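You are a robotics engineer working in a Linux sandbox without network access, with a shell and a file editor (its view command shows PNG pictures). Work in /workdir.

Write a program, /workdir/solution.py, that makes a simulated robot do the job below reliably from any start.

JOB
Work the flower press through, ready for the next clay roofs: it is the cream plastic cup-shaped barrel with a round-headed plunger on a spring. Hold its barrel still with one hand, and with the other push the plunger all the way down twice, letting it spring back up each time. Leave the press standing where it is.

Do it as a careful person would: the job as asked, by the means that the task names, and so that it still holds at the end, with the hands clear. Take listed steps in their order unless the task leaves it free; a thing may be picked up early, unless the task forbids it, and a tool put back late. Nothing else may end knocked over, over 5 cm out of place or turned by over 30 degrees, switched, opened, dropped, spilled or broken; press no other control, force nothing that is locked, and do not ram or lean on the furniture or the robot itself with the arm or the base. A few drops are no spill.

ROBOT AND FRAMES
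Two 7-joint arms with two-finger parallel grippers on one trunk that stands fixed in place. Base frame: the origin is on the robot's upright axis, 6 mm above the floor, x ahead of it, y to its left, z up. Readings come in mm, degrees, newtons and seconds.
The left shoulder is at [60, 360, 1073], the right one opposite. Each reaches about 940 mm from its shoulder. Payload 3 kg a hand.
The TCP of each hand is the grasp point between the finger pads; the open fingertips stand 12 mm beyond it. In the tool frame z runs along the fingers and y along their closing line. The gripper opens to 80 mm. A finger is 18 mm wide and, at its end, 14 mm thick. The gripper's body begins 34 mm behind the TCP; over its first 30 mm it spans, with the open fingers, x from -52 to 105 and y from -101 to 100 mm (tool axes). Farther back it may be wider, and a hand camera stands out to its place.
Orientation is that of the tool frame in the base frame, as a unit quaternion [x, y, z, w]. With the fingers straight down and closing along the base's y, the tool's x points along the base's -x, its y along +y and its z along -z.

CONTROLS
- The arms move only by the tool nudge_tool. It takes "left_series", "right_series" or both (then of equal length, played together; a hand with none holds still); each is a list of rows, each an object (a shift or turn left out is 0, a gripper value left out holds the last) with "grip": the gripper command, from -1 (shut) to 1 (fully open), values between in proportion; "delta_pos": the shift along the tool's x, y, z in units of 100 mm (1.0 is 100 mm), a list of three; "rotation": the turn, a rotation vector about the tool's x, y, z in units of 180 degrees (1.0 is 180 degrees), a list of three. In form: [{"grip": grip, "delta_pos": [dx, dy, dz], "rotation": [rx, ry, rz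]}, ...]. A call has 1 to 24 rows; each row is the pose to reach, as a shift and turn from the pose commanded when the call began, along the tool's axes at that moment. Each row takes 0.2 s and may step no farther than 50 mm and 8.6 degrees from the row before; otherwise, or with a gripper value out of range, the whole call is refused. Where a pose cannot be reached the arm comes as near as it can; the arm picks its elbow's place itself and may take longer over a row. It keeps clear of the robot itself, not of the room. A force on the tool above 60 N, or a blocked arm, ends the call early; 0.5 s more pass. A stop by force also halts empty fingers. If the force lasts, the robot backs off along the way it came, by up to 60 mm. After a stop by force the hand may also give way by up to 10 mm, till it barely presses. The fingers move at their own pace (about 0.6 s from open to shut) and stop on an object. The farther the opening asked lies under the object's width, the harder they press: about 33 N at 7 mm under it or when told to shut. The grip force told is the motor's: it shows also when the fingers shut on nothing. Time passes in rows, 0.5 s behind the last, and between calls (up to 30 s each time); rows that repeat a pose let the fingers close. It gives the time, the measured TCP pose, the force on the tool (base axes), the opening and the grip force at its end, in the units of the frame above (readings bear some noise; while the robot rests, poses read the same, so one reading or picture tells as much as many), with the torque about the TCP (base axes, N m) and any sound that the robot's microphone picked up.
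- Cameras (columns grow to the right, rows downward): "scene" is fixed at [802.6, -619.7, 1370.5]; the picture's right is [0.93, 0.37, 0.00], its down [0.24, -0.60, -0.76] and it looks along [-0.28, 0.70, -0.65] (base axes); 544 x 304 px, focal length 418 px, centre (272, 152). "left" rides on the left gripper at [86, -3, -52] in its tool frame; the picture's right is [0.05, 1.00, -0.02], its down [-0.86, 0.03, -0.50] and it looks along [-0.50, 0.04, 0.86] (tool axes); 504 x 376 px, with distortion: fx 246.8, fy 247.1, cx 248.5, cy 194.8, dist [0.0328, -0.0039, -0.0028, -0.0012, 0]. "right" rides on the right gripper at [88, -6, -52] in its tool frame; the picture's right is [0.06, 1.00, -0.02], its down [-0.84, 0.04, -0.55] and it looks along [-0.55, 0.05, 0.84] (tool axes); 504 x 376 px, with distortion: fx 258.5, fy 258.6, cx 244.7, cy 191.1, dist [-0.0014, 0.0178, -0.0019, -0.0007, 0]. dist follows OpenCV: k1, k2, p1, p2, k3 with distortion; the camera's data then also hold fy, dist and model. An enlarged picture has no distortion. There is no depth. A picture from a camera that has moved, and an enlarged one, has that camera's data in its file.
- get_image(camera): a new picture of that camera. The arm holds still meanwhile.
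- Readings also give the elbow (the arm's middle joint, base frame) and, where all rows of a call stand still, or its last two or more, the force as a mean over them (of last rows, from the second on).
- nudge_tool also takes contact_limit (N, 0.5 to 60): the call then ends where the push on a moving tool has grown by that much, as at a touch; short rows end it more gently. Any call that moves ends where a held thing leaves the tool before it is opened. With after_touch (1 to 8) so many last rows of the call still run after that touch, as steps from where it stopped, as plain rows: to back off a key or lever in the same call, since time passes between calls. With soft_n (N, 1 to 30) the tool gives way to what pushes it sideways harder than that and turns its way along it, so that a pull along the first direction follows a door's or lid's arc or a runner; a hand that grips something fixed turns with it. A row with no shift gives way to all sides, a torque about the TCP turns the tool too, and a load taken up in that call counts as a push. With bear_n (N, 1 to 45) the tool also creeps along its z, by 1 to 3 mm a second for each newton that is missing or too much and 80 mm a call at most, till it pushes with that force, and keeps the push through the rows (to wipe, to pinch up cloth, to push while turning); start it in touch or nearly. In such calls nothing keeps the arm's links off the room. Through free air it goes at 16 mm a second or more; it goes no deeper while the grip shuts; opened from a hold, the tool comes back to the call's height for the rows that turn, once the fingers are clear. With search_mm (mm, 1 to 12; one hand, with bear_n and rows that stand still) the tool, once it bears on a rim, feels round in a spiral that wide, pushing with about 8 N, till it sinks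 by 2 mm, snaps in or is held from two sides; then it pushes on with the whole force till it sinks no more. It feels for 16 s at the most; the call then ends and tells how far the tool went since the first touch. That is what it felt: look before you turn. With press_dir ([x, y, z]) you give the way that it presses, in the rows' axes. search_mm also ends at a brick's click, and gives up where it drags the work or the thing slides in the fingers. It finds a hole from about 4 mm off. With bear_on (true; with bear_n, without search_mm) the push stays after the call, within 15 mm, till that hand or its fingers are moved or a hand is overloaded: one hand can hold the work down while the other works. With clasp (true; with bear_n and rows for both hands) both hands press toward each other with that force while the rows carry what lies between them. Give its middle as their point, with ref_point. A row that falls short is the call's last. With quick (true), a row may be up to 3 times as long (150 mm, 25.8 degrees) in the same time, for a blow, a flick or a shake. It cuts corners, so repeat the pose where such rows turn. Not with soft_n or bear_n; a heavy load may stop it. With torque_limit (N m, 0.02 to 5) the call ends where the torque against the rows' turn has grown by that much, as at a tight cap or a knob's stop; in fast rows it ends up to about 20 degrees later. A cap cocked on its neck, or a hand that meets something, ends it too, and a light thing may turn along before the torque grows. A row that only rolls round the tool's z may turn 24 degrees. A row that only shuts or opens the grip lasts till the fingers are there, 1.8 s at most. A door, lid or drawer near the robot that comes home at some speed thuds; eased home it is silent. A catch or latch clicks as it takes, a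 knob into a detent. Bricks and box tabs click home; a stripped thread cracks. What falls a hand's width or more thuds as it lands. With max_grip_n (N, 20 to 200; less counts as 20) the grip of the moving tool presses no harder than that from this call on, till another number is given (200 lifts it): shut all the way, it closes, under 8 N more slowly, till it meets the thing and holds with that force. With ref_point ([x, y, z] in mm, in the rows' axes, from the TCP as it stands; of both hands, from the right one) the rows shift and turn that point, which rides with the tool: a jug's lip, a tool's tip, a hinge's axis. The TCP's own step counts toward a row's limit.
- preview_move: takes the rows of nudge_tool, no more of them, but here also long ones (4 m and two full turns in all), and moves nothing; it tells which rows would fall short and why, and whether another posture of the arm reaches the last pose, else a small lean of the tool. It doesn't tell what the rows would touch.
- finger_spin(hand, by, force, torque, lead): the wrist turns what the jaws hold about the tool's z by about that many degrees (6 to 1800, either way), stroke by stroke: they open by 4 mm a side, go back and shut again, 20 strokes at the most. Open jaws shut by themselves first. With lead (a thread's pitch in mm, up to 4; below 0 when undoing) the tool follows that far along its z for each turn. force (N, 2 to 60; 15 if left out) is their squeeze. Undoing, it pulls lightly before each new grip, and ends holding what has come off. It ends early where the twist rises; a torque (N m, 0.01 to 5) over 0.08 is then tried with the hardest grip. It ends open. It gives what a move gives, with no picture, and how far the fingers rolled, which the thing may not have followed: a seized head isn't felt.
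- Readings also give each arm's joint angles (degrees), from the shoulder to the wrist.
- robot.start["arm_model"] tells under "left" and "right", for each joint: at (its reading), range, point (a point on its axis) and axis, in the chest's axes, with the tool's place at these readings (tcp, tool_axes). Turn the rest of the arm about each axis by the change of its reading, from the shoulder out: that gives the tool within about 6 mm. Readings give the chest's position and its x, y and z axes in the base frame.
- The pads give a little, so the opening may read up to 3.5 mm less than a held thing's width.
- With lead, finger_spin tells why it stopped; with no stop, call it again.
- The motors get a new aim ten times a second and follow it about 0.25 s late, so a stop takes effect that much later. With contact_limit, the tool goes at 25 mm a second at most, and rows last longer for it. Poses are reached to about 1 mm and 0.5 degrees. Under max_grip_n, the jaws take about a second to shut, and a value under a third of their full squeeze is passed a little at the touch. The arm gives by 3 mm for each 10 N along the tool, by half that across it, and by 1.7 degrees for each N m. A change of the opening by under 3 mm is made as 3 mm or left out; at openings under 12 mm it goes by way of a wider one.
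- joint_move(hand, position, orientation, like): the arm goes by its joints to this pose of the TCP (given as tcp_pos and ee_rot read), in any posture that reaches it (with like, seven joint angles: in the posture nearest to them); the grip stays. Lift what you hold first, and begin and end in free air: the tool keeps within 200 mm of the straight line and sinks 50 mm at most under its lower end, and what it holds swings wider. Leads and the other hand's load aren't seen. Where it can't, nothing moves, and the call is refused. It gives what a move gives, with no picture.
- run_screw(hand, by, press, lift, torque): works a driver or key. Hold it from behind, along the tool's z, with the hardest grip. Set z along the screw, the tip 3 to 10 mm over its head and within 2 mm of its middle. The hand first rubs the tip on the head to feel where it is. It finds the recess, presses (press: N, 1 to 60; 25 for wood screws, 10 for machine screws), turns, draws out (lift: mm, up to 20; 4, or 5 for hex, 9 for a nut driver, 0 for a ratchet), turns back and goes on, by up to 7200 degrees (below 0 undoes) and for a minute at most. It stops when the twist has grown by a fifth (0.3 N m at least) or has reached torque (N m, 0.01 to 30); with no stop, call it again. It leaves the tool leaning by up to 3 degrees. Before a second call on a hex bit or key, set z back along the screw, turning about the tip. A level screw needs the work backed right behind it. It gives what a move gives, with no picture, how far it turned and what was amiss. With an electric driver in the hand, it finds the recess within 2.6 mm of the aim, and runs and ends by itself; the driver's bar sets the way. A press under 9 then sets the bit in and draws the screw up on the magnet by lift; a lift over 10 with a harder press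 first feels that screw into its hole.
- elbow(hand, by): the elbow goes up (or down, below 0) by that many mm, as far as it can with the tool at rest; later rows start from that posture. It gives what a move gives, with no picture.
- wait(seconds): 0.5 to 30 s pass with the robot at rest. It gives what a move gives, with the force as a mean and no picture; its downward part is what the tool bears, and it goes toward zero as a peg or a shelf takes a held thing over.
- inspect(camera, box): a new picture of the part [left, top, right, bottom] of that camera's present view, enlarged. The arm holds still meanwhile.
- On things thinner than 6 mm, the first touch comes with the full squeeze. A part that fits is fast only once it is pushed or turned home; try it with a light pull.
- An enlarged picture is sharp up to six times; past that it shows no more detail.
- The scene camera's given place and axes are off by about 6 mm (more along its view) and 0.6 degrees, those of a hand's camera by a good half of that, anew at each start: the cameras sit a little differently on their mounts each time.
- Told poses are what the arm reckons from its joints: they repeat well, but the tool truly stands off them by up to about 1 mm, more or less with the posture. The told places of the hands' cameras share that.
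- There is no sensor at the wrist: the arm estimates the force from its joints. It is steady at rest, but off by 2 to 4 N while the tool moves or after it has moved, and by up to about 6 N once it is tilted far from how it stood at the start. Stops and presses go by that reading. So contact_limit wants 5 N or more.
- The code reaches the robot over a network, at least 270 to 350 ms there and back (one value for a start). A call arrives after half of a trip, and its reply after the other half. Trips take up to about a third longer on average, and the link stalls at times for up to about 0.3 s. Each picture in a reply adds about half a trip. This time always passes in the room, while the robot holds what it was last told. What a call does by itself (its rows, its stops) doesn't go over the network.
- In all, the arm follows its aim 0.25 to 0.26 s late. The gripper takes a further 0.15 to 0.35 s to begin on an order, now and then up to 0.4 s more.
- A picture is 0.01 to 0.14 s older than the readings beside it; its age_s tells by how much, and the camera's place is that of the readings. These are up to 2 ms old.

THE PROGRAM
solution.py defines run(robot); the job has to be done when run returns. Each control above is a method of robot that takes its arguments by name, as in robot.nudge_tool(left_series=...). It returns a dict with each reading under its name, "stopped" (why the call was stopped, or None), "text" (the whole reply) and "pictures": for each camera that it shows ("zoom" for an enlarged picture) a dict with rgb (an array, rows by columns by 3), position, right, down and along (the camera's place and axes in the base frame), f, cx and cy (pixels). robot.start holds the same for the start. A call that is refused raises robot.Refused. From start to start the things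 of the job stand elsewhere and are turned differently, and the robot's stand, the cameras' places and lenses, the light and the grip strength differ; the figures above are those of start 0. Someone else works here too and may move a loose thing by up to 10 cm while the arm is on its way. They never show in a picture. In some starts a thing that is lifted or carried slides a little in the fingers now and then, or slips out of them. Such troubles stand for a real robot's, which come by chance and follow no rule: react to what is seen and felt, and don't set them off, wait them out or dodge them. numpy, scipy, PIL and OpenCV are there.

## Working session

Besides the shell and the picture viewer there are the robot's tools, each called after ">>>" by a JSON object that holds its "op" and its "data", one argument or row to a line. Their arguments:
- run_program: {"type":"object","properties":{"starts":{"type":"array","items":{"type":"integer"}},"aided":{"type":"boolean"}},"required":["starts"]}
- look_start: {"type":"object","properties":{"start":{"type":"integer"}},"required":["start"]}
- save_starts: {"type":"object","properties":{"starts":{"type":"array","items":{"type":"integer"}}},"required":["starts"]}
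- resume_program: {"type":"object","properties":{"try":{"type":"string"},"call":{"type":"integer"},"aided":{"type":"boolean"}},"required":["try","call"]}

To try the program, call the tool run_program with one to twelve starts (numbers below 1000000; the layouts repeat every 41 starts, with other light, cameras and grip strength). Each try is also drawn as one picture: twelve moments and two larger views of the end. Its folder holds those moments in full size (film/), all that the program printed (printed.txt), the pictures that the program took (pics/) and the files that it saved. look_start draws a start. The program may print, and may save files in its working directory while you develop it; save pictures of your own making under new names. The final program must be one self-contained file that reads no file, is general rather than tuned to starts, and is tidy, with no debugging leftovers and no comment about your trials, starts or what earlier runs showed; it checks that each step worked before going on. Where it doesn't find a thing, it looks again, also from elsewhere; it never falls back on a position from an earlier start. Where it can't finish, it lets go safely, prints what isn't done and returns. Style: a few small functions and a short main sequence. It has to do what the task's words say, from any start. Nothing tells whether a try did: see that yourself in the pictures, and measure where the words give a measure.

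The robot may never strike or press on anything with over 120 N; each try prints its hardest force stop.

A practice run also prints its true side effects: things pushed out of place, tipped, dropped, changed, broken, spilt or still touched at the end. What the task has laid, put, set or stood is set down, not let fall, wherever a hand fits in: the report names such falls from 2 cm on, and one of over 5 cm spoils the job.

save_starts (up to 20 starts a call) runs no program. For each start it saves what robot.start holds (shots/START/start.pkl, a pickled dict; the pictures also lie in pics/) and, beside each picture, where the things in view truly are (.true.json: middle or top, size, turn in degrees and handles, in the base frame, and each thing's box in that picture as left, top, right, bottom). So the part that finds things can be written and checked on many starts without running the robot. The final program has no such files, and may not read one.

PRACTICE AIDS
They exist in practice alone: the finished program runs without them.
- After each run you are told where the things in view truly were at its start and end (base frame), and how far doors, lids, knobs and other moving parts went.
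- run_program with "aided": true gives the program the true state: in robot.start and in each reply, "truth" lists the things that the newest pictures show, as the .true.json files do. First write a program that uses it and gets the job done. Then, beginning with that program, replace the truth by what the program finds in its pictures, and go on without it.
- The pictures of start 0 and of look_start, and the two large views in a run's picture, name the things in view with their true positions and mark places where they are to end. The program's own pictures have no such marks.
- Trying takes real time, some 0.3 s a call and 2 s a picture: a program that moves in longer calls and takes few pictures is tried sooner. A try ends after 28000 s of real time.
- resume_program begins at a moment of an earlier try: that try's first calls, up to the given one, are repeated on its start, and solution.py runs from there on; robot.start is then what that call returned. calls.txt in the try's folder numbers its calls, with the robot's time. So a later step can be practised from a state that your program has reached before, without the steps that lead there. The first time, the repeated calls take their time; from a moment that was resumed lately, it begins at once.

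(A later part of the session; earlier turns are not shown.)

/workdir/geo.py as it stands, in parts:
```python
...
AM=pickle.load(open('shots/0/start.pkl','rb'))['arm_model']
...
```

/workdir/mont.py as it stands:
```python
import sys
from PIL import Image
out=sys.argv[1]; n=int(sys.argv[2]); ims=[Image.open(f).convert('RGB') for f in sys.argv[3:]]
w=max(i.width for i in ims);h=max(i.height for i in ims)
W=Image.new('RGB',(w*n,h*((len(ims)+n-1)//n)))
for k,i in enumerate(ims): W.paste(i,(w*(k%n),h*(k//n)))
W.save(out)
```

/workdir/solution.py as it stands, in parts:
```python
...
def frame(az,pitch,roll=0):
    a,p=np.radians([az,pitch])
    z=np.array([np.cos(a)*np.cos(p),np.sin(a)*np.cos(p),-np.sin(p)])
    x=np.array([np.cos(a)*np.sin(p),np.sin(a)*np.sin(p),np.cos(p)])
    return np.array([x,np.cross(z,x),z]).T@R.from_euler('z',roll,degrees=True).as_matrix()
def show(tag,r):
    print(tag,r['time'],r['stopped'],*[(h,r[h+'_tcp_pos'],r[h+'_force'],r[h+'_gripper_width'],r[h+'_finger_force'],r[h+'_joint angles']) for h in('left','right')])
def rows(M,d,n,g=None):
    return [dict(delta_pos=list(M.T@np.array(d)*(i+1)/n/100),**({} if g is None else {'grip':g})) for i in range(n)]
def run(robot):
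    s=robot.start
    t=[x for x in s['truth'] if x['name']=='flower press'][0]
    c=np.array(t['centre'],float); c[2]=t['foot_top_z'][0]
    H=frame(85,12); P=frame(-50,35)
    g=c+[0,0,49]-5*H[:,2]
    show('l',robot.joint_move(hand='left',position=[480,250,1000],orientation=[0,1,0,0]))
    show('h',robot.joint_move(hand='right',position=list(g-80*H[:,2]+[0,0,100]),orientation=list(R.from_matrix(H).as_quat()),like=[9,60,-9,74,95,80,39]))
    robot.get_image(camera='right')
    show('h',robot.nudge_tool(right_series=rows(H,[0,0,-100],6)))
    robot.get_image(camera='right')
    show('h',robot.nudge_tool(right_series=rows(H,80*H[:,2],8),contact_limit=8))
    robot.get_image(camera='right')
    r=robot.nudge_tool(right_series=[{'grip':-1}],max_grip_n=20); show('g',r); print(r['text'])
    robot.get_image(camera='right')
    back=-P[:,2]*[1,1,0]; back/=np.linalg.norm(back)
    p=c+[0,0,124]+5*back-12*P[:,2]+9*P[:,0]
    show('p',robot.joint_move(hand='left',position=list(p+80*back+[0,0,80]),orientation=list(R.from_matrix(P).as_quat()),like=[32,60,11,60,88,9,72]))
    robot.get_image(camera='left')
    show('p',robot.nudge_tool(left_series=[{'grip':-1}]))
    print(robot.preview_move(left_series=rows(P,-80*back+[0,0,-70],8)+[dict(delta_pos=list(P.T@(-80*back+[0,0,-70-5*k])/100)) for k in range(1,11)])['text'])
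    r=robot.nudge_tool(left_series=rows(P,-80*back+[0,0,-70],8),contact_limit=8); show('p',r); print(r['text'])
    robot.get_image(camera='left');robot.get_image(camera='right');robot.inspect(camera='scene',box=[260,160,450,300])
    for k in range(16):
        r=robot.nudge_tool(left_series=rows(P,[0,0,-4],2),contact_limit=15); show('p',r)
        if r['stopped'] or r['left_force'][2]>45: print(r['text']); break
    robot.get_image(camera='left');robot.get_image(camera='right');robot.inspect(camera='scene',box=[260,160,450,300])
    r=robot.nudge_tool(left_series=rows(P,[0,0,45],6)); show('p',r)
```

>>> {"op": "run_program", "data": {
  "starts": [0],
  "aided": true
}}

```text
start 0: the program ran to its end; ended at 51 s after 37 calls; force stops 0; side effects: flower press is still touched; press plunger is still touched; picture: runs/005_start0/film.png
truly, at the start (base frame, mm): flower press middle [758.0, -142.0, 745.0], turned -99.0 degrees; flower press plunger middle [758.0, -142.0, 791.0], slid to -0.0 (shut 0.0, open 33.0)
truly, at the end (base frame, mm): flower press middle [758.0, -142.0, 745.0], turned -99.0 degrees; flower press plunger middle [758.0, -142.0, 788.0], slid to 3.4 (shut 0.0, open 33.0); slip brush middle [876.0, -185.0, 708.0], turned -72.0 degrees; table sponge middle [987.0, -89.0, 720.0]; water bowl middle [991.0, -228.0, 735.0], turned -86.0 degrees; wooden modelling tool middle [916.0, -369.0, 709.0], turned -47.0 degrees; toothbrush middle [1078.0, -75.0, 713.0], turned -95.0 degrees; slip pot middle [1082.0, -322.0, 745.0], turned -108.0 degrees; clay ball middle [1058.0, 83.0, 718.0]; blossom die middle [1142.0, -134.0, 708.0], turned 56.0 degrees; clay ball middle [1048.0, 148.0, 718.0]
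truly, parts that move: flower press plunger slides from 0 (shut) to 33 (open) mm: -0 at the start, -0 to 26.8 on the way, 3.4 at the end; banding wheel plate turns from 0 (shut) to 360 (open) degrees: -0 at the start, -0 to -0 on the way, -0 at the end

p 36.2 None ('left', [753.5, -135.5, 833.0], [-0.4, -3.3, 13.4], 0.0, 22.9, [33.5, 65.9, 10.4, 60.7, 90.8, 4.5, 74.5]) ('right', [757.6, -146.9, 754.1], [-0.2, -3.9, -0.7], 55.1, 19.5, [4.0, 68.2, -1.9, 73.5, 89.9, 76.9, 39.1])
p 37.5 None ('left', [753.0, -136.0, 830.4], [-0.1, -2.8, 16.0], 0.0, 22.9, [33.3, 66.3, 10.7, 60.2, 91.3, 4.4, 73.6]) ('right', [757.6, -146.9, 754.1], [-0.1, -4.0, -0.7], 55.1, 19.5, [4.0, 68.2, -1.9, 73.5, 89.9, 76.9, 39.1])
p 38.7 None ('left', [753.2, -136.1, 828.0], [-0.4, -2.1, 19.1], 0.0, 22.8, [33.2, 66.8, 10.9, 59.8, 91.7, 4.3, 72.9]) ('right', [757.6, -146.9, 754.1], [0.2, -4.1, -0.7], 55.1, 19.5, [4.0, 68.2, -1.9, 73.4, 89.9, 76.9, 39.2])
p 39.9 None ('left', [754.1, -136.0, 825.9], [-1.0, -1.6, 21.9], 0.0, 22.8, [33.2, 67.2, 11.0, 59.2, 91.7, 4.4, 72.8]) ('right', [757.6, -146.9, 754.1], [0.4, -4.0, -0.7], 55.1, 19.2, [4.0, 68.3, -1.9, 73.4, 89.9, 76.9, 39.2])
p 41.2 None ('left', [754.4, -135.8, 823.8], [-0.5, -2.2, 24.0], 0.0, 22.4, [33.0, 67.7, 11.2, 58.7, 92.1, 4.3, 72.0]) ('right', [757.6, -146.9, 754.1], [0.4, -4.2, -0.7], 55.1, 19.2, [4.0, 68.3, -1.9, 73.4, 89.9, 76.9, 39.2])
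p 42.4 None ('left', [754.6, -136.5, 820.9], [-1.2, -2.8, 26.2], 0.0, 22.8, [33.0, 68.2, 11.4, 58.1, 92.4, 4.3, 71.6]) ('right', [757.6, -146.9, 754.1], [0.8, -4.0, -0.8], 55.1, 19.4, [4.0, 68.3, -1.9, 73.4, 89.9, 76.9, 39.2])
p 43.6 None ('left', [755.3, -136.8, 818.5], [-0.9, -2.7, 29.3], 0.0, 22.6, [33.0, 68.8, 11.6, 57.4, 92.7, 4.2, 70.9]) ('right', [757.6, -146.9, 754.1], [1.1, -4.1, -0.7], 55.1, 20.0, [4.1, 68.3, -1.9, 73.4, 89.9, 76.8, 39.2])
p 44.8 None ('left', [755.3, -136.4, 816.4], [-0.6, -3.1, 30.9], 0.0, 22.7, [32.8, 69.2, 11.9, 57.0, 93.2, 4.1, 70.0]) ('right', [757.6, -146.9, 754.1], [1.4, -4.0, -0.7], 55.1, 19.9, [4.1, 68.3, -1.9, 73.4, 89.9, 76.8, 39.2])
p 46.0 None ('left', [755.8, -137.1, 814.1], [-1.4, -3.1, 32.9], 0.0, 23.2, [32.8, 69.8, 12.0, 56.3, 93.2, 4.2, 69.8]) ('right', [757.6, -146.9, 754.1], [1.5, -4.1, -0.7], 55.1, 19.7, [4.1, 68.3, -1.9, 73.4, 89.9, 76.8, 39.2])
p 47.3 None ('left', [756.4, -137.7, 813.7], [-1.3, -2.1, 39.1], 0.0, 23.2, [32.8, 70.1, 12.1, 55.8, 93.3, 4.2, 69.5]) ('right', [757.6, -146.9, 754.1], [2.0, -4.1, -0.7], 55.1, 19.4, [4.1, 68.3, -1.9, 73.3, 89.9, 76.8, 39.2])
p 50.9 None ('left', [752.2, -135.0, 837.5], [-0.6, -3.0, 7.4], 0.0, 22.8, [33.1, 65.1, 11.0, 61.6, 90.0, 4.1, 74.7]) ('right', [757.6, -146.9, 754.1], [-1.1, -4.0, -0.7], 55.1, 19.5, [4.1, 68.2, -1.9, 73.6, 89.9, 76.8, 39.1])
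```

```bash
cd /workdir; grep -vE '^(left_|right_|chest|time)' runs/005_start0/printed.txt | cut -c1-260 | head -24; python3 mont.py pics/a.png 4 $(ls runs/005_start0/pics/*.png | grep -v 000_)
```

```text
l 1.4 None ('left', [479.9, 250.3, 1000.0], [0.4, -1.6, -1.3], 80.0, 0.0, [25.7, -14.3, -11.1, 145.5, -3.2, 48.5, 16.8]) ('right', [530.4, -290.7, 1061.5], [-0.5, 0.0, 0.8], 80.0, 0.1, [3.5, -11.7, 4.7, 133.2, 1.1, 58.4, 7.5])
h 4.4 None ('left', [479.9, 250.1, 1000.0], [0.8, -2.4, -0.3], 80.0, 0.2, [25.6, -14.2, -11.0, 145.4, -3.4, 48.6, 17.0]) ('right', [751.2, -225.1, 870.5], [-1.4, -1.5, 0.3], 80.0, 0.0, [-0.1, 51.5, -6.0, 86.4, 85.8, 83.8, 42.5])
h 6.9 None ('left', [479.8, 250.2, 1000.1], [0.6, -2.0, -0.3], 80.0, 0.0, [25.6, -14.2, -11.0, 145.4, -3.4, 48.6, 17.0]) ('right', [751.1, -225.0, 771.3], [0.0, -3.0, 1.6], 80.0, 0.0, [-1.5, 64.8, -4.1, 77.2, 86.0, 82.5, 38.3])
h 11.4 None ('left', [480.0, 250.0, 1000.0], [0.8, -1.5, -0.2], 80.0, 0.1, [25.6, -14.2, -11.0, 145.4, -3.4, 48.6, 17.0]) ('right', [757.9, -146.4, 754.2], [-0.8, -3.5, -0.2], 80.0, 0.0, [4.1, 68.2, -2.0, 73.5, 89.9, 76.9, 39.2])
g 14.0 None ('left', [480.1, 250.0, 1000.0], [1.0, -1.5, -0.2], 80.0, 0.1, [25.6, -14.2, -11.0, 145.4, -3.4, 48.6, 17.0]) ('right', [757.8, -146.8, 754.1], [-0.9, -3.6, 0.0], 55.1, 20.0, [4.1, 68.2, -2.0, 73.5, 89.9, 76.9, 39.2])
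right joints allow a turn about the tool's z of: [70.0, -240.0]
p 18.2 None ('left', [699.9, -73.2, 922.1], [-0.2, -2.1, -0.3], 80.0, 0.1, [26.9, 41.3, 13.3, 88.4, 110.1, 6.0, 55.2]) ('right', [757.8, -146.8, 754.1], [-0.8, -3.6, -0.6], 55.1, 19.7, [4.1, 68.2, -1.9, 73.5, 89.9, 76.8, 39.2])
p 20.7 None ('left', [700.2, -73.7, 922.2], [-0.8, -2.2, -0.2], 0.0, 23.0, [27.1, 41.4, 13.3, 88.1, 110.4, 5.7, 55.1]) ('right', [757.8, -146.8, 754.1], [-0.6, -3.5, -0.4], 55.1, 19.1, [4.1, 68.2, -1.9, 73.5, 89.9, 76.8, 39.2])
every row is in reach
p 26.1 None ('left', [750.9, -135.1, 852.4], [-0.2, -3.1, 0.6], 0.0, 22.8, [34.2, 62.5, 8.9, 64.2, 88.7, 4.9, 78.2]) ('right', [757.8, -146.8, 754.1], [-0.8, -3.6, -0.5], 55.1, 18.8, [4.1, 68.2, -1.9, 73.5, 89.9, 76.8, 39.2])
left joints allow a turn about the tool's z of: [360.0, -40.0]
p 28.8 None ('left', [752.0, -134.3, 848.3], [-1.0, -2.1, 0.9], 0.0, 23.0, [34.0, 63.2, 9.0, 63.6, 88.9, 4.9, 77.8]) ('right', [757.8, -146.8, 754.1], [-1.0, -3.8, -0.6], 55.1, 19.2, [4.1, 68.2, -1.9, 73.5, 89.9, 76.8, 39.2])
p 30.0 None ('left', [752.1, -134.2, 844.2], [-1.1, -1.9, 1.2], 0.0, 22.7, [33.9, 63.8, 9.3, 63.0, 89.3, 4.8, 77.2]) ('right', [757.8, -146.8, 754.1], [-0.9, -3.7, -0.7], 55.1, 19.6, [4.1, 68.2, -1.9, 73.5, 89.9, 76.8, 39.2])
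p 31.2 None ('left', [752.0, -134.1, 841.3], [-1.7, -2.8, 2.7], 0.0, 22.4, [33.8, 64.2, 9.5, 62.7, 89.6, 4.7, 76.7]) ('right', [757.8, -146.8, 754.1], [-0.6, -3.7, -0.7], 55.1, 19.3, [4.1, 68.2, -1.9, 73.5, 89.9, 76.8, 39.1])
p 32.5 None ('left', [752.9, -134.7, 839.8], [-1.0, -3.1, 6.8], 0.0, 23.0, [33.8, 64.6, 9.7, 62.1, 89.8, 4.7, 76.2]) ('right', [757.8, -146.8, 754.1], [-0.7, -3.7, -0.8], 55.1, 19.5, [4.1, 68.2, -1.9, 73.5, 89.9, 76.8, 39.1])
p 33.7 None ('left', [752.9, -135.0, 837.5], [-0.8, -3.0, 9.1], 0.0, 22.9, [33.6, 65.0, 9.9, 61.7, 90.1, 4.6, 75.6]) ('right', [757.7, -146.9, 754.1], [-1.0, -3.4, -0.2], 55.1, 19.6, [4.0, 68.2, -1.9, 73.5, 89.9, 76.9, 39.1])
p 35.0 None ('left', [752.8, -134.9, 834.8], [0.2, -2.2, 12.7], 0.0, 23.1, [33.5, 65.4, 10.3, 61.3, 90.8, 4.5, 74.7]) ('right', [757.7, -146.9, 754.1], [-0.6, -3.8, -0.7], 55.1, 19.3, [4.0, 68.2, -1.9, 73.5, 89.9, 76.9, 39.1])
p 36.2 None ('left', [753.5, -135.5, 833.0], [-0.4, -3.3, 13.4], 0.0, 22.9, [33.5, 65.9, 10.4, 60.7, 90.8, 4.5, 74.5]) ('right', [757.6, -146.9, 754.1], [-0.2, -3.9, -0.7], 55.1, 19.5, [4.0, 68.2, -1.9, 73.5, 89.9, 76.9, 39.1])
p 37.5 None ('left', [753.0, -136.0, 830.4], [-0.1, -2.8, 16.0], 0.0, 22.9, [33.3, 66.3, 10.7, 60.2, 91.3, 4.4, 73.6]) ('right', [757.6, -146.9, 754.1], [-0.1, -4.0, -0.7], 55.1, 19.5, [4.0, 68.2, -1.9, 73.5, 89.9, 76.9, 39.1])
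p 38.7 None ('left', [753.2, -136.1, 828.0], [-0.4, -2.1, 19.1], 0.0, 22.8, [33.2, 66.8, 10.9, 59.8, 91.7, 4.3, 72.9]) ('right', [757.6, -146.9, 754.1], [0.2, -4.1, -0.7], 55.1, 19.5, [4.0, 68.2, -1.9, 73.4, 89.9, 76.9, 39.2])
p 39.9 None ('left', [754.1, -136.0, 825.9], [-1.0, -1.6, 21.9], 0.0, 22.8, [33.2, 67.2, 11.0, 59.2, 91.7, 4.4, 72.8]) ('right', [757.6, -146.9, 754.1], [0.4, -4.0, -0.7], 55.1, 19.2, [4.0, 68.3, -1.9, 73.4, 89.9, 76.9, 39.2])
p 41.2 None ('left', [754.4, -135.8, 823.8], [-0.5, -2.2, 24.0], 0.0, 22.4, [33.0, 67.7, 11.2, 58.7, 92.1, 4.3, 72.0]) ('right', [757.6, -146.9, 754.1], [0.4, -4.2, -0.7], 55.1, 19.2, [4.0, 68.3, -1.9, 73.4, 89.9, 76.9, 39.2])
p 42.4 None ('left', [754.6, -136.5, 820.9], [-1.2, -2.8, 26.2], 0.0, 22.8, [33.0, 68.2, 11.4, 58.1, 92.4, 4.3, 71.6]) ('right', [757.6, -146.9, 754.1], [0.8, -4.0, -0.8], 55.1, 19.4, [4.0, 68.3, -1.9, 73.4, 89.9, 76.9, 39.2])
p 43.6 None ('left', [755.3, -136.8, 818.5], [-0.9, -2.7, 29.3], 0.0, 22.6, [33.0, 68.8, 11.6, 57.4, 92.7, 4.2, 70.9]) ('right', [757.6, -146.9, 754.1], [1.1, -4.1, -0.7], 55.1, 20.0, [4.1, 68.3, -1.9, 73.4, 89.9, 76.8, 39.2])
```

View /workdir/pics/a.png

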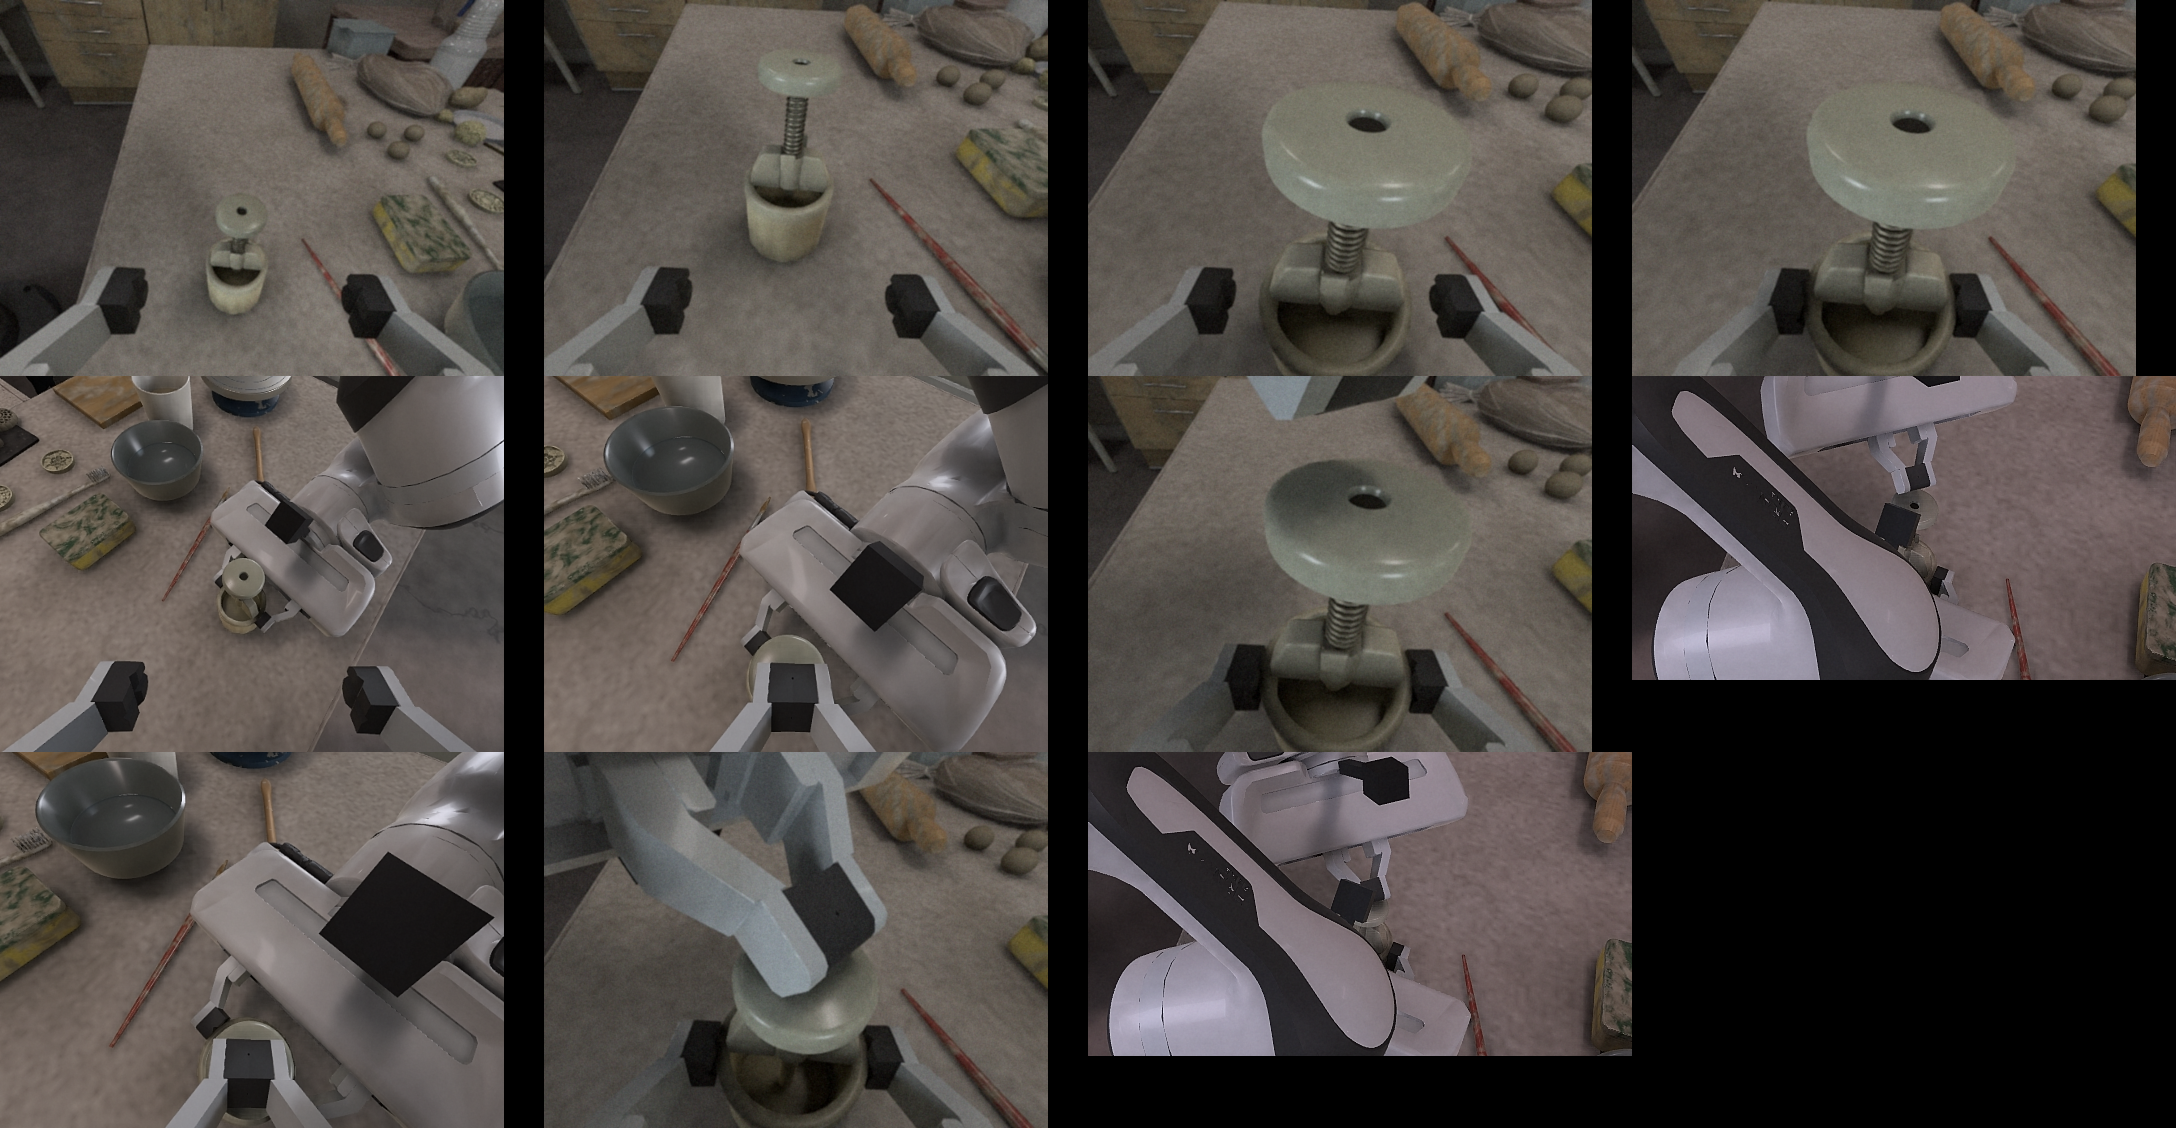

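```bash
cd /workdir; tail -8 runs/005_start0/calls.txt; cp solution.py t1.py; python3 - <<'E'
s=open('t1.py').read()
s=s[:s.index('def run')]+'''def run(robot):
    P=frame(-50,35)
    for k in range(10):
        r=robot.nudge_tool(left_series=rows(P,[0,0,-2.5],2)); print(r['left_tcp_pos'],r['left_ee_rot'],r['left_force'],r['left_wrist_torque'],r['right_force'],r['stopped'],[l for l in r['text'].splitlines() if not l.startswith(('left','right','chest','time'))])
        if r['stopped'] or r['left_force'][2]>54: break
    print(robot.get_image(camera='right')['truth'][:2])
    for k in range(10):
        r=robot.nudge_tool(left_series=rows(P,[0,0,8],2)); print(r['left_tcp_pos'],r['left_ee_rot'],r['left_force'])
'''
open('solution.py','w').write(s)
E
```

```text
30 43.6 s nudge_tool
31 44.8 s nudge_tool
32 46.0 s nudge_tool
33 47.3 s nudge_tool
34 47.7 s get_image
35 48.2 s get_image
36 48.7 s inspect
37 50.9 s nudge_tool
```

>>> {"op": "resume_program", "data": {
  "try": "runs/005_start0",
  "call": 33,
  "aided": true
}}

```text
start 0: the program ran to its end; ended at 66 s after 16 calls; force stops 0; side effects: flower press is still touched; picture: runs/006_start0/film.png
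truly, at the start (base frame, mm): flower press middle [758.0, -142.0, 745.0], turned -99.0 degrees; flower press plunger middle [758.0, -142.0, 791.0], slid to -0.0 (shut 0.0, open 33.0)
truly, at the end (base frame, mm): flower press middle [758.0, -142.0, 745.0], turned -99.0 degrees; flower press plunger middle [758.0, -142.0, 791.0], slid to -0.0 (shut 0.0, open 33.0); slip brush middle [876.0, -185.0, 708.0], turned -72.0 degrees; table sponge middle [987.0, -89.0, 720.0]; water bowl middle [991.0, -228.0, 735.0], turned -86.0 degrees; wooden modelling tool middle [916.0, -369.0, 709.0], turned -47.0 degrees; toothbrush middle [1078.0, -75.0, 713.0], turned -95.0 degrees; slip pot middle [1082.0, -322.0, 745.0], turned -108.0 degrees; clay ball middle [1058.0, 83.0, 718.0]; blossom die middle [1142.0, -134.0, 708.0], turned 56.0 degrees; sunflower die middle [1139.0, -32.0, 708.0], turned -6.0 degrees; clay ball middle [1048.0, 148.0, 718.0]; banding wheel plate middle [1050.0, -488.0, 751.0], turned to -0.0 degrees (shut 0.0, open 360.0)
truly, parts that move: flower press plunger slides from 0 (shut) to 33 (open) mm: -0 at the start, -0 to 26.9 on the way, -0 at the end; banding wheel plate turns from 0 (shut) to 360 (open) degrees: -0 at the start, -0 to -0 on the way, -0 at the end
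[756.9, -137.4, 813.7] [0.796, -0.374, 0.433, 0.197] [-1.7, -2.5, 42.5] [-0.22, 0.0, 0.3] [2.2, -4.1, -0.7] None []
[757.1, -138.1, 813.5] [0.795, -0.374, 0.434, 0.198] [-2.0, -3.0, 45.3] [-0.45, -0.17, 0.31] [2.2, -3.9, -0.8] None []
[757.6, -137.7, 813.5] [0.795, -0.374, 0.435, 0.198] [-2.2, -3.2, 48.0] [-0.37, -0.26, 0.24] [2.7, -4.0, -0.7] None []
[758.4, -138.7, 813.5] [0.794, -0.374, 0.437, 0.198] [-1.3, -2.7, 51.3] [-0.37, -0.28, 0.25] [3.0, -3.9, -0.8] None []
[758.7, -138.6, 813.5] [0.793, -0.374, 0.438, 0.199] [-1.2, -3.3, 54.4] [-0.33, -0.24, 0.29] [3.3, -3.9, -0.7] None []
[{'name': 'flower press', 'centre': [758.0, -142.0, 745.0], 'size': [56.0, 56.0, 83.0], 'yaw': -99.0, 'tilt': 0, 'foot_top_z': [704.0, 787.0]}, {'name': 'flower press plunger', 'centre': [758.0, -142.0, 764.0], 'moves': 'slides', 'axis': [0.0, 0.0, -1.0], 'now': 26.9, 'shut_open': [0.0, 33.0]}]
[757.1, -137.8, 813.5] [0.796, -0.374, 0.434, 0.197] [-2.2, -3.5, 43.8]
[755.6, -136.7, 814.1] [0.798, -0.374, 0.43, 0.197] [-1.9, -3.3, 32.4]
[754.7, -136.9, 818.0] [0.799, -0.374, 0.428, 0.197] [-1.5, -2.8, 26.5]
[754.6, -136.5, 822.9] [0.8, -0.375, 0.427, 0.196] [0.2, -2.1, 22.9]
[753.7, -135.6, 827.7] [0.801, -0.374, 0.425, 0.196] [-1.0, -3.4, 18.5]
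[753.1, -135.4, 832.7] [0.801, -0.375, 0.423, 0.196] [-1.8, -3.3, 13.5]
[752.1, -135.0, 837.1] [0.803, -0.375, 0.421, 0.195] [-0.6, -2.3, 9.0]
[751.5, -135.0, 841.2] [0.804, -0.375, 0.419, 0.195] [-1.5, -2.8, 3.3]
[752.2, -134.5, 847.4] [0.804, -0.375, 0.419, 0.195] [-0.7, -2.5, -0.6]
[752.1, -134.3, 855.9] [0.804, -0.375, 0.419, 0.195] [-0.7, -1.9, -0.5]
```

```bash
cd /workdir; python3 - <<'E'
s=open('t1.py').read()
s=s[:s.index('def run')]+'''def run(robot):
    P=frame(-50,35); H=frame(85,12)
    back=-P[:,2]*[1,1,0]; back/=np.linalg.norm(back)
    def now(cam='right'): return [(t.get('now'),t['centre']) for t in robot.get_image(camera=cam)['truth'] if 'press' in t['name']]
    def L(d,n,**k):
        r=robot.nudge_tool(left_series=rows(P,d,n),**k); print(r['left_tcp_pos'],r['left_force'],r['left_wrist_torque'],r['right_force'],r['stopped']); return r
    L([0,0,65],5); L(8*back,2); L([0,0,-65],8); L([0,0,-5],2); L([0,0,-5],2); print(now())
    L([0,0,80],5); L(120*back+[0,0,40],6)
    show('lift',robot.nudge_tool(right_series=rows(H,[0,0,250],12)))
    # left camera looks from below/side
    M=frame(-60,-45); c=np.array([758,-142,954.])
    pos=c-190*frame(-60,-35)[:,2]-M@[86,-3,-52]
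    try: show('j',robot.joint_move(hand='left',position=list(pos),orientation=list(R.from_matrix(M).as_quat()))) if False else None
    except robot.Refused as e: print(e)
    M=frame(-50,10,180); pos=c-170*frame(-50,-30)[:,2]-M@[86,-3,-52]
    show('j',robot.joint_move(hand='left',position=[560,120,1000],orientation=list(R.from_matrix(M).as_quat())))
    r=robot.nudge_tool(left_series=rows(M,pos-[560,120,1000],10,1)); show('j',r)
    print(now('left'))
    robot.inspect(camera='left',box=[150,100,350,376])
    robot.nudge_tool(left_series=rows(M,[0,0,150],10,1))
    robot.inspect(camera='left',box=[150,0,350,200])
'''
open('solution.py','w').write(s)
E
```

```text
(no output)
```

>>> {"op": "resume_program", "data": {
  "try": "runs/005_start0",
  "call": 33,
  "aided": true
}}

```text
start 0: the program ran to its end; ended at 76 s after 15 calls; force stops 0; side effects: flower press was pushed out of place; flower press is still touched; picture: runs/007_start0/film.png
truly, at the start (base frame, mm): flower press middle [758.0, -142.0, 745.0], turned -99.0 degrees; flower press plunger middle [758.0, -142.0, 791.0], slid to -0.0 (shut 0.0, open 33.0)
truly, at the end (base frame, mm): flower press middle [758.0, -141.0, 995.0], turned -99.0 degrees; flower press plunger middle [758.0, -141.0, 1041.0], slid to -0.0 (shut 0.0, open 33.0); rose die middle [758.0, -141.0, 984.0], turned -123.0 degrees; slip brush middle [876.0, -185.0, 708.0], turned -72.0 degrees; water bowl middle [991.0, -228.0, 735.0], turned -86.0 degrees; table sponge middle [987.0, -89.0, 720.0]; toothbrush middle [1078.0, -75.0, 713.0], turned -95.0 degrees
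truly, parts that move: flower press plunger slides from 0 (shut) to 33 (open) mm: -0 at the start, -0 to 26.9 on the way, -0 at the end
[751.0, -134.7, 852.6] [-1.6, -2.8, -0.5] [-0.15, -0.11, 0.15] [-1.6, -3.0, -0.4] None
[746.3, -128.4, 852.5] [-0.9, -3.4, -0.1] [-0.01, -0.13, 0.15] [-0.9, -2.8, -1.0] None
[751.9, -130.7, 813.7] [-1.8, -3.2, 37.0] [-0.43, -0.18, 0.31] [2.2, -3.3, -0.9] None
[752.8, -131.4, 813.5] [-1.5, -2.5, 46.0] [-0.44, -0.21, 0.16] [2.5, -3.0, -1.0] None
[754.2, -132.1, 813.4] [-2.7, -2.9, 51.4] [-0.3, -0.31, 0.27] [3.1, -2.7, -1.0] None
[(None, [758.0, -142.0, 745.0]), (26.9, [758.0, -142.0, 764.0])]
[746.5, -128.5, 857.4] [-1.2, -2.4, -0.8] [-0.17, -0.03, 0.15] [-1.0, -2.8, -0.9] None
[668.9, -37.0, 897.3] [-0.9, -3.5, 0.0] [0.0, -0.05, 0.28] [-0.9, -2.8, -1.0] None
lift 63.0 None ('left', [669.6, -36.6, 897.3], [-0.6, -2.8, -0.4], 0.0, 22.4, [25.7, 36.7, 10.9, 97.6, 127.3, 11.1, 37.8]) ('right', [757.6, -146.7, 1003.6], [-0.9, -2.5, -1.2], 55.1, 19.5, [4.5, 37.9, -2.4, 90.3, 86.0, 77.6, 53.0])
j 68.6 None ('left', [559.9, 120.0, 999.9], [-0.8, -4.3, 1.4], 0.0, 22.8, [20.6, 0.9, -2.4, 145.1, 139.3, 52.3, -158.3]) ('right', [757.3, -146.8, 1003.9], [-0.7, -3.1, -0.7], 55.1, 19.0, [4.5, 37.9, -2.3, 90.4, 86.0, 77.6, 52.9])
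j 71.5 None ('left', [708.0, -77.7, 944.4], [-1.7, -3.7, 0.5], 80.0, 0.1, [26.7, 38.3, 6.0, 96.1, 149.5, 36.6, -161.9]) ('right', [757.5, -146.8, 1003.8], [-1.1, -3.0, -0.8], 55.1, 19.3, [4.4, 37.9, -2.3, 90.3, 86.0, 77.6, 52.9])
[(None, [758.0, -142.0, 995.0]), (-0.0, [758.0, -142.0, 1041.0])]
```

```bash
cd /workdir; ls runs/007_start0/pics/; python3 mont.py pics/a.png 4 $(ls runs/007_start0/pics/*.png | tail -4)
```

```text
049_right.json
049_right.png
057_left.json
057_left.png
058_zoom.json
058_zoom.png
061_zoom.json
061_zoom.png
```

View /workdir/pics/a.png

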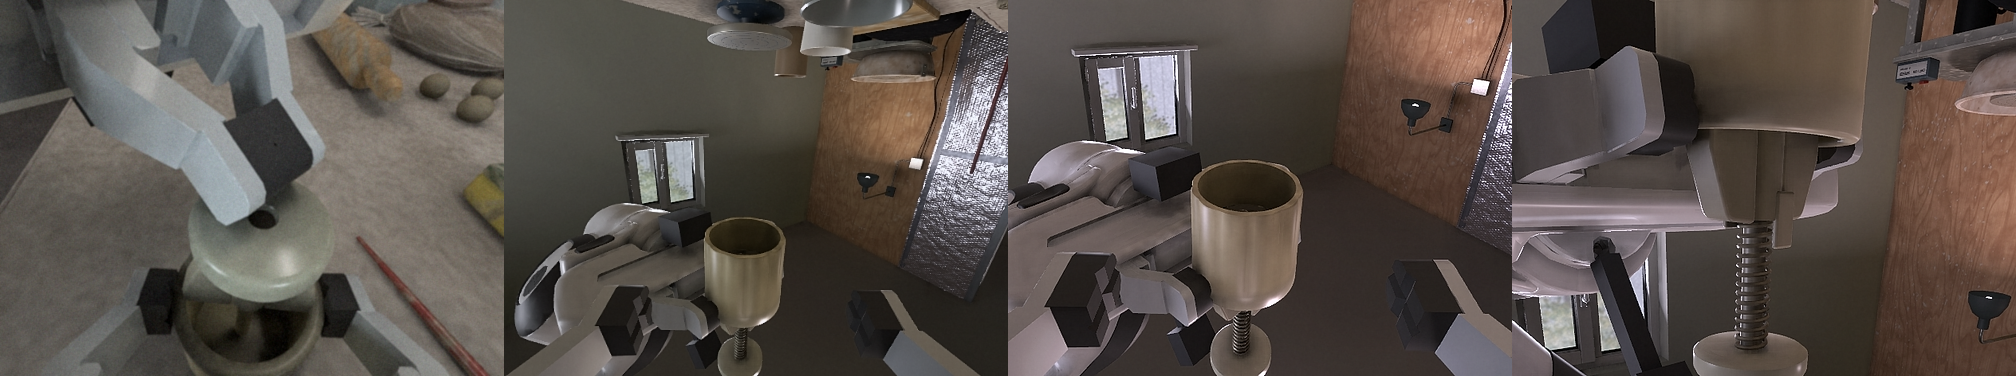

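```bash
cd /workdir; cat > vis.py <<'E'
import cv2
import numpy as np
from scipy import ndimage

UP = np.array([0.0, 0.0, 1.0])
HEAD_RADIUS, HEAD_THICK, HOLE_RADIUS = 18.4, 8.5, 3.6
BARREL_RADIUS, BORE_RADIUS, RIM_DROP, FOOT_DROP = 27.7, 22.5, 70.0, 123.0
SEARCH_AREA = (400, 1050, -550, 550)
HEAD_HEIGHTS = (700, 950)

def unit(v):
    return v / np.linalg.norm(v, axis=-1, keepdims=True)

class View:
    """A picture as a pinhole view, with log brightness and edge directions."""

    def __init__(self, pic):
        self.eye = np.array(pic["position"], float)
        self.axes = np.array([pic["right"], pic["down"], pic["along"]], float)
        self.lens = np.array([[pic["f"], 0, pic["cx"]], [0, pic.get("fy", pic["f"]), pic["cy"]], [0, 0, 1]])
        rgb = cv2.undistort(np.ascontiguousarray(pic["rgb"]), self.lens, np.array(pic.get("dist", np.zeros(5)), float))
        self.grey = np.log(rgb.mean(2, dtype=np.float32) + 8)
        colour = cv2.GaussianBlur(np.log(rgb.astype(np.float32) + 8), (0, 0), 0.8)
        slope = cv2.Sobel(colour, -1, 1, 0) + 1j * cv2.Sobel(colour, -1, 0, 1)
        power = (abs(slope) ** 2).sum(2)
        self.edges = ndimage.gaussian_filter((slope ** 2).sum(2), 0.7) / (ndimage.gaussian_filter(power, 0.7) + 2 * np.median(power) + 1e-6)

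    def pixel(self, points):
        p = (points - self.eye) @ self.axes.T @ self.lens.T
        return p[..., :2] / np.maximum(p[..., 2:], 1e-3)

    def plan_view(self, image, xs, ys, z):
        grid = np.stack(np.broadcast_arrays(xs[:, None], ys[None], z), -1)
        return cv2.remap(image, self.pixel(grid).astype(np.float32), None, cv2.INTER_LINEAR, borderValue=(np.nan,) * 3)

def outline_match(view, head):
    toward = np.arctan2(*(view.eye - head)[1::-1])
    def arc(radius, drop, start, end, n):
        a = toward + np.radians(np.linspace(start, end, n))
        return head + np.stack(np.broadcast_arrays(radius * np.cos(a), radius * np.sin(a), -drop), -1)
    wall = np.linspace(RIM_DROP + 4, FOOT_DROP - 4, 13)
    curves = [arc(HEAD_RADIUS, 1.5, 90, 270, 17), arc(HEAD_RADIUS, HEAD_THICK - 1, -90, 90, 17),
              arc(BORE_RADIUS, RIM_DROP, -130, 130, 25), arc(BARREL_RADIUS, FOOT_DROP, -90, 90, 15),
              arc(BARREL_RADIUS, wall, 90, 90, 13), arc(BARREL_RADIUS, wall, -90, -90, 13)]
    fits = []
    for curve in curves:
        p = view.pixel(curve) @ [1, 1j]
        middle, along = (p[1:] + p[:-1]) / 2, np.diff(p)
        edge = ndimage.map_coordinates(view.edges, [middle.imag, middle.real], order=1)
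        fits.extend(-(edge * np.exp(-2j * np.angle(along))).real)
    return np.mean(fits)

def dark_holes(view, z, count=8):
    xs, ys = np.arange(*SEARCH_AREA[:2], 1.0), np.arange(*SEARCH_AREA[2:], 1.0)
    top = cv2.GaussianBlur(view.plan_view(view.grey, xs, ys, z), (0, 0), 1.5)
    ring = np.array([np.roll(top, (round(10 * np.cos(a)), round(10 * np.sin(a))), (0, 1)) for a in np.arange(12) * np.pi / 6])
    depth = np.nan_to_num(ring.min(0) - top - 0.5 * np.ptp(ring, axis=0))
    peaks = np.argwhere((depth == ndimage.maximum_filter(depth, 15)) & (depth > 0.08))
    out=[]
    for i,j in sorted(peaks, key=lambda p: -depth[tuple(p)])[:count]:
        if min(i,j)<7: continue
        patch = top[i-7:i+8, j-7:j+8]
        di,dj = ndimage.center_of_mass(np.fmax((ring[:, i, j].min() + top[i, j]) / 2 - patch, 0))
        out.append((np.array([xs[i]+di-7, ys[j]+dj-7, z]),depth[i,j]))
    return out

def candidates(view):
    out=[]
    low, high = view.eye[2]-HEAD_HEIGHTS[0], max(view.eye[2]-HEAD_HEIGHTS[1], 80)
    for drop in np.exp(np.arange(np.log(high), np.log(low)+0.1, 0.2)):
        for p,d in dark_holes(view, view.eye[2]-drop):
            heads=[view.eye+(p-view.eye)*k for k in np.exp(np.arange(-0.12,0.121,0.02))]
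            sc=[outline_match(view,h) for h in heads]
            out.append((max(sc),heads[int(np.argmax(sc))],d))
    return sorted(out,key=lambda c:-c[0])
E
cat > e1.py <<'E'
from vis import *
import pickle,json,time
np.set_printoptions(precision=1,suppress=True)
for s in range(20):
    d=pickle.load(open(f'shots/{s}/start.pkl','rb'))
    t=json.load(open(f'shots/{s}/pics/000_scene.true.json'))['things'][0]
    H=np.array(t['centre'][:2]+[t['foot_top_z'][0]+123])
    o=f'{s:2d}'
    for c in ['scene','left','right']:
        t0=time.time()
        v=View(d['pictures'][c]); cs=candidates(v)
        isok=[np.linalg.norm(np.cross(unit(x[1]-v.eye),H-v.eye))<30 for x in cs]
        g=[x for x,k in zip(cs,isok) if k]; b=[x for x,k in zip(cs,isok) if not k]
        o+=f' | {c} '+(f'{g[0][0]:.2f} d{g[0][2]:.2f} {g[0][1]-H}' if g else f'-- {v.pixel(H)}').ljust(34)+f' bad {b[0][0] if b else 0:.2f}'
    print(o,round(time.time()-t0,1))
E
python3 e1.py
```

```text
 0 | scene 0.57 d1.40 [ 9.2  5.9 -1.9]        bad 0.24 | left -- [ 98.4 329.5]                   bad 0.18 | right 0.58 d0.29 [ 3.8  2.2 -5.6]        bad 0.21 0.4
 1 | scene 0.85 d0.87 [13.   5.2  6.6]        bad 0.13 | left 0.54 d0.73 [-8.2 -0.7  3.9]        bad 0.26 | right 0.63 d1.04 [0.2 0.8 3.6]           bad 0.14 0.4
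 2 | scene 0.70 d1.42 [ 8.4  0.  11.8]        bad 0.25 | left 0.62 d0.43 [-9.1  2.5  0.1]        bad 0.31 | right -- [562.9 246.3]                   bad 0.23 0.5
 3 | scene 0.76 d0.97 [ 0.5 -5.  -0.3]        bad 0.10 | left -- [-15.3 166.4]                   bad 0.16 | right 0.64 d0.64 [-0.1  0.9  0.4]        bad 0.28 0.5
 4 | scene 0.67 d0.61 [ 0.6 -8.3 -1.8]        bad 0.09 | left 0.70 d0.90 [-0.3  3.9  3.4]        bad 0.21 | right 0.61 d1.00 [-2.3 -4.6  2.9]        bad 0.12 0.4
 5 | scene 0.60 d0.48 [-7.6  3.3 -5.1]        bad 0.14 | left 0.64 d0.70 [-11.3   0.5   0. ]     bad 0.25 | right -- [490.8 217.9]                   bad 0.15 0.6
 6 | scene 0.55 d1.69 [  3.1 -26.5  21.4]     bad 0.17 | left 0.51 d0.65 [-9.5  3.4  7.5]        bad 0.16 | right 0.66 d1.08 [-2.5 -4.7  3. ]        bad 0.24 0.6
 7 | scene 0.58 d1.35 [ 4.7 -9.  -1.6]        bad 0.17 | left 0.20 d0.13 [ 57.4 -49.3 -63.4]     bad 0.14 | right 0.47 d0.60 [ 15.8  16.3 -16.4]     bad 0.09 0.5
 8 | scene 0.56 d1.00 [2.9 0.9 9.7]           bad 0.18 | left -- [ 14.5 188.4]                   bad 0.18 | right 0.57 d0.83 [-8.9 -9.3  4.7]        bad 0.23 0.5
 9 | scene 0.58 d0.69 [-1.5  7.8  9.6]        bad 0.10 | left -- [ 65.5 296.8]                   bad 0.13 | right -- [382.4 319.1]                   bad 0.14 0.6
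10 | scene 0.72 d1.68 [-4.   1.1  7.8]        bad 0.15 | left 0.66 d0.89 [-0.2  1.5  4.3]        bad 0.19 | right 0.60 d0.55 [-0.8 -2.4  1.7]        bad 0.20 0.5
11 | scene 0.68 d1.40 [ 0.1  9.5 -6.6]        bad 0.13 | left 0.67 d0.73 [-4.5 -1.8  5.4]        bad 0.20 | right -- [504.5 264. ]                   bad 0.16 0.4
12 | scene 0.62 d0.89 [-7.3  4.   7.1]        bad 0.09 | left 0.61 d0.82 [ 4.8  4.5 -1.6]        bad 0.15 | right -- [490.5 230.6]                   bad 0.13 0.5
13 | scene 0.75 d0.68 [ 7.3 -7.3  6.1]        bad 0.05 | left 0.62 d0.40 [-10.4  -0.9  12.9]     bad 0.21 | right 0.56 d0.76 [-8.4 -2.   7.1]        bad 0.13 0.5
14 | scene 0.75 d1.04 [14.5 -0.5  2.7]        bad 0.10 | left -- [-110.7   85.1]                 bad 0.23 | right 0.60 d0.69 [-3.4 -7.4  4.1]        bad 0.18 0.4
15 | scene 0.67 d1.29 [11.9 -3.9 15.4]        bad 0.02 | left -- [130.6 320.1]                   bad 0.28 | right 0.58 d0.68 [ -7.4 -11.8   5.4]     bad 0.16 0.5
16 | scene 0.64 d1.25 [ 22.8 -17.   33. ]     bad 0.28 | left -- [-19.8 211.7]                   bad 0.10 | right -- [564.5 182.1]                   bad 0.15 0.5
17 | scene 0.80 d1.38 [3.5 4.2 2.1]           bad 0.12 | left 0.49 d1.03 [-6.3 -0.3  7.1]        bad 0.14 | right -- [436.2 287.9]                   bad 0.22 0.6
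18 | scene 0.75 d1.27 [ 0.7  5.4 -5.1]        bad 0.10 | left 0.50 d0.80 [-9.1  6.9  7. ]        bad 0.17 | right -- [584.  177.3]                   bad 0.30 0.4
19 | scene 0.84 d0.91 [ 3.3 10.8  4.2]        bad 0.06 | left -- [107.1 290. ]                   bad 0.24 | right 0.66 d1.03 [ 2.2 -4.2  1.9]        bad 0.19 0.4
```

```bash
cd /workdir; cat > kin.py <<'E'
import numpy as np,cv2,pickle
from geo import frame,AM
UP=np.array([0,0,1.])
def turn(v): return cv2.Rodrigues(np.asarray(v,float))[0]
def forward(m,q):
    rot,shift,points,axes=np.eye(3),np.array([0,0,1073.]),[],[]
    for angle,point,axis in zip(np.radians(q-m['at']),np.array(m['point']),np.array(m['axis'])):
        points.append(rot@point+shift); axes.append(rot@axis)
        rot=rot@turn(angle*axis); shift=points[-1]-rot@point
    return rot@m['tcp']+shift,rot@np.array(m['tool_axes']).T,np.array(points),np.array(axes)
def solve(m,pos,rot,q):
    lo,hi=np.array(m['range']).T; q=np.array(q,float)
    lo=lo+6;hi=hi-6; lo[3]=33
    for _ in range(60):
        p,r,pts,ax=forward(m,q)
        e=np.r_[pos-p,300*cv2.Rodrigues(rot@r.T)[0].ravel()]
        if np.linalg.norm(e)<0.5: return q,pts,ax
        J=np.c_[np.cross(ax,p-pts),300*ax].T
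        q=np.clip(q+np.clip(np.degrees(J.T@np.linalg.solve(J@J.T+200*np.eye(6),e)),-15,15),lo,hi)
if __name__=='__main__':
  for holder,pusher,sg in (('right','left',1),('left','right',-1)):
    print(holder)
    for x in range(560,921,60):
        row=f'{x}'
        for y in range(360,-361,-80):
            c=np.array([x,y,705.]); ok=[]
            for az in range(20,111,5):
                H=frame(sg*az,12);P=frame(sg*(az-130),35)
                a=solve(AM[holder],c+49*UP-5*H[:,2],H,[20,65,0,70,100,35,45])
                if not a: continue
                b=solve(AM[pusher],c+92*UP-18*P[:,2]+9*P[:,0],P,[20,65,0,70,100,35,45])
                if not b: continue
                low=min((s[1][5]+85*s[2][5])[2]-55-705 for s in (a,b))
                if low>30: ok.append(az)
            row+=f' {min(ok):3d}-{max(ok):<3d}' if ok else '    -   '
        print(row)
E
time python3 kin.py
```

```text
right
560  60-90   65-105  60-95   55-90   50-80   45-110  35-110  30-110  20-100  25-75 
620    -     60-100  55-100  55-90   50-85   45-110  35-110  30-110  20-85     -   
680    -       -     50-100  50-95   45-90   40-110  35-110  30-95   40-75     -   
740    -       -     45-75   45-90   40-100  40-105  35-105  45-85     -       -   
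800    -       -       -     45-65   35-80   35-90   50-90     -       -       -   
860    -       -       -       -       -     65-65     -       -       -       -   
920    -       -       -       -       -       -       -       -       -       -   
left
560  25-75   20-100  30-110  35-110  45-110  50-80   55-90   60-95   65-105  60-90 
620    -     20-85   30-110  35-110  45-110  50-85   55-90   55-100  60-95     -   
680    -     40-75   30-95   35-110  40-110  45-90   50-95   50-90     -       -   
740    -       -     45-85   35-105  40-100  40-95   45-85   45-70     -       -   
800    -       -       -     50-85   35-80   35-75   45-65     -       -       -   
860    -       -       -       -       -       -       -       -       -       -   
920    -       -       -       -       -       -       -       -       -       -   
real	0m17.976s
user	0m18.079s
sys	0m0.062s
```

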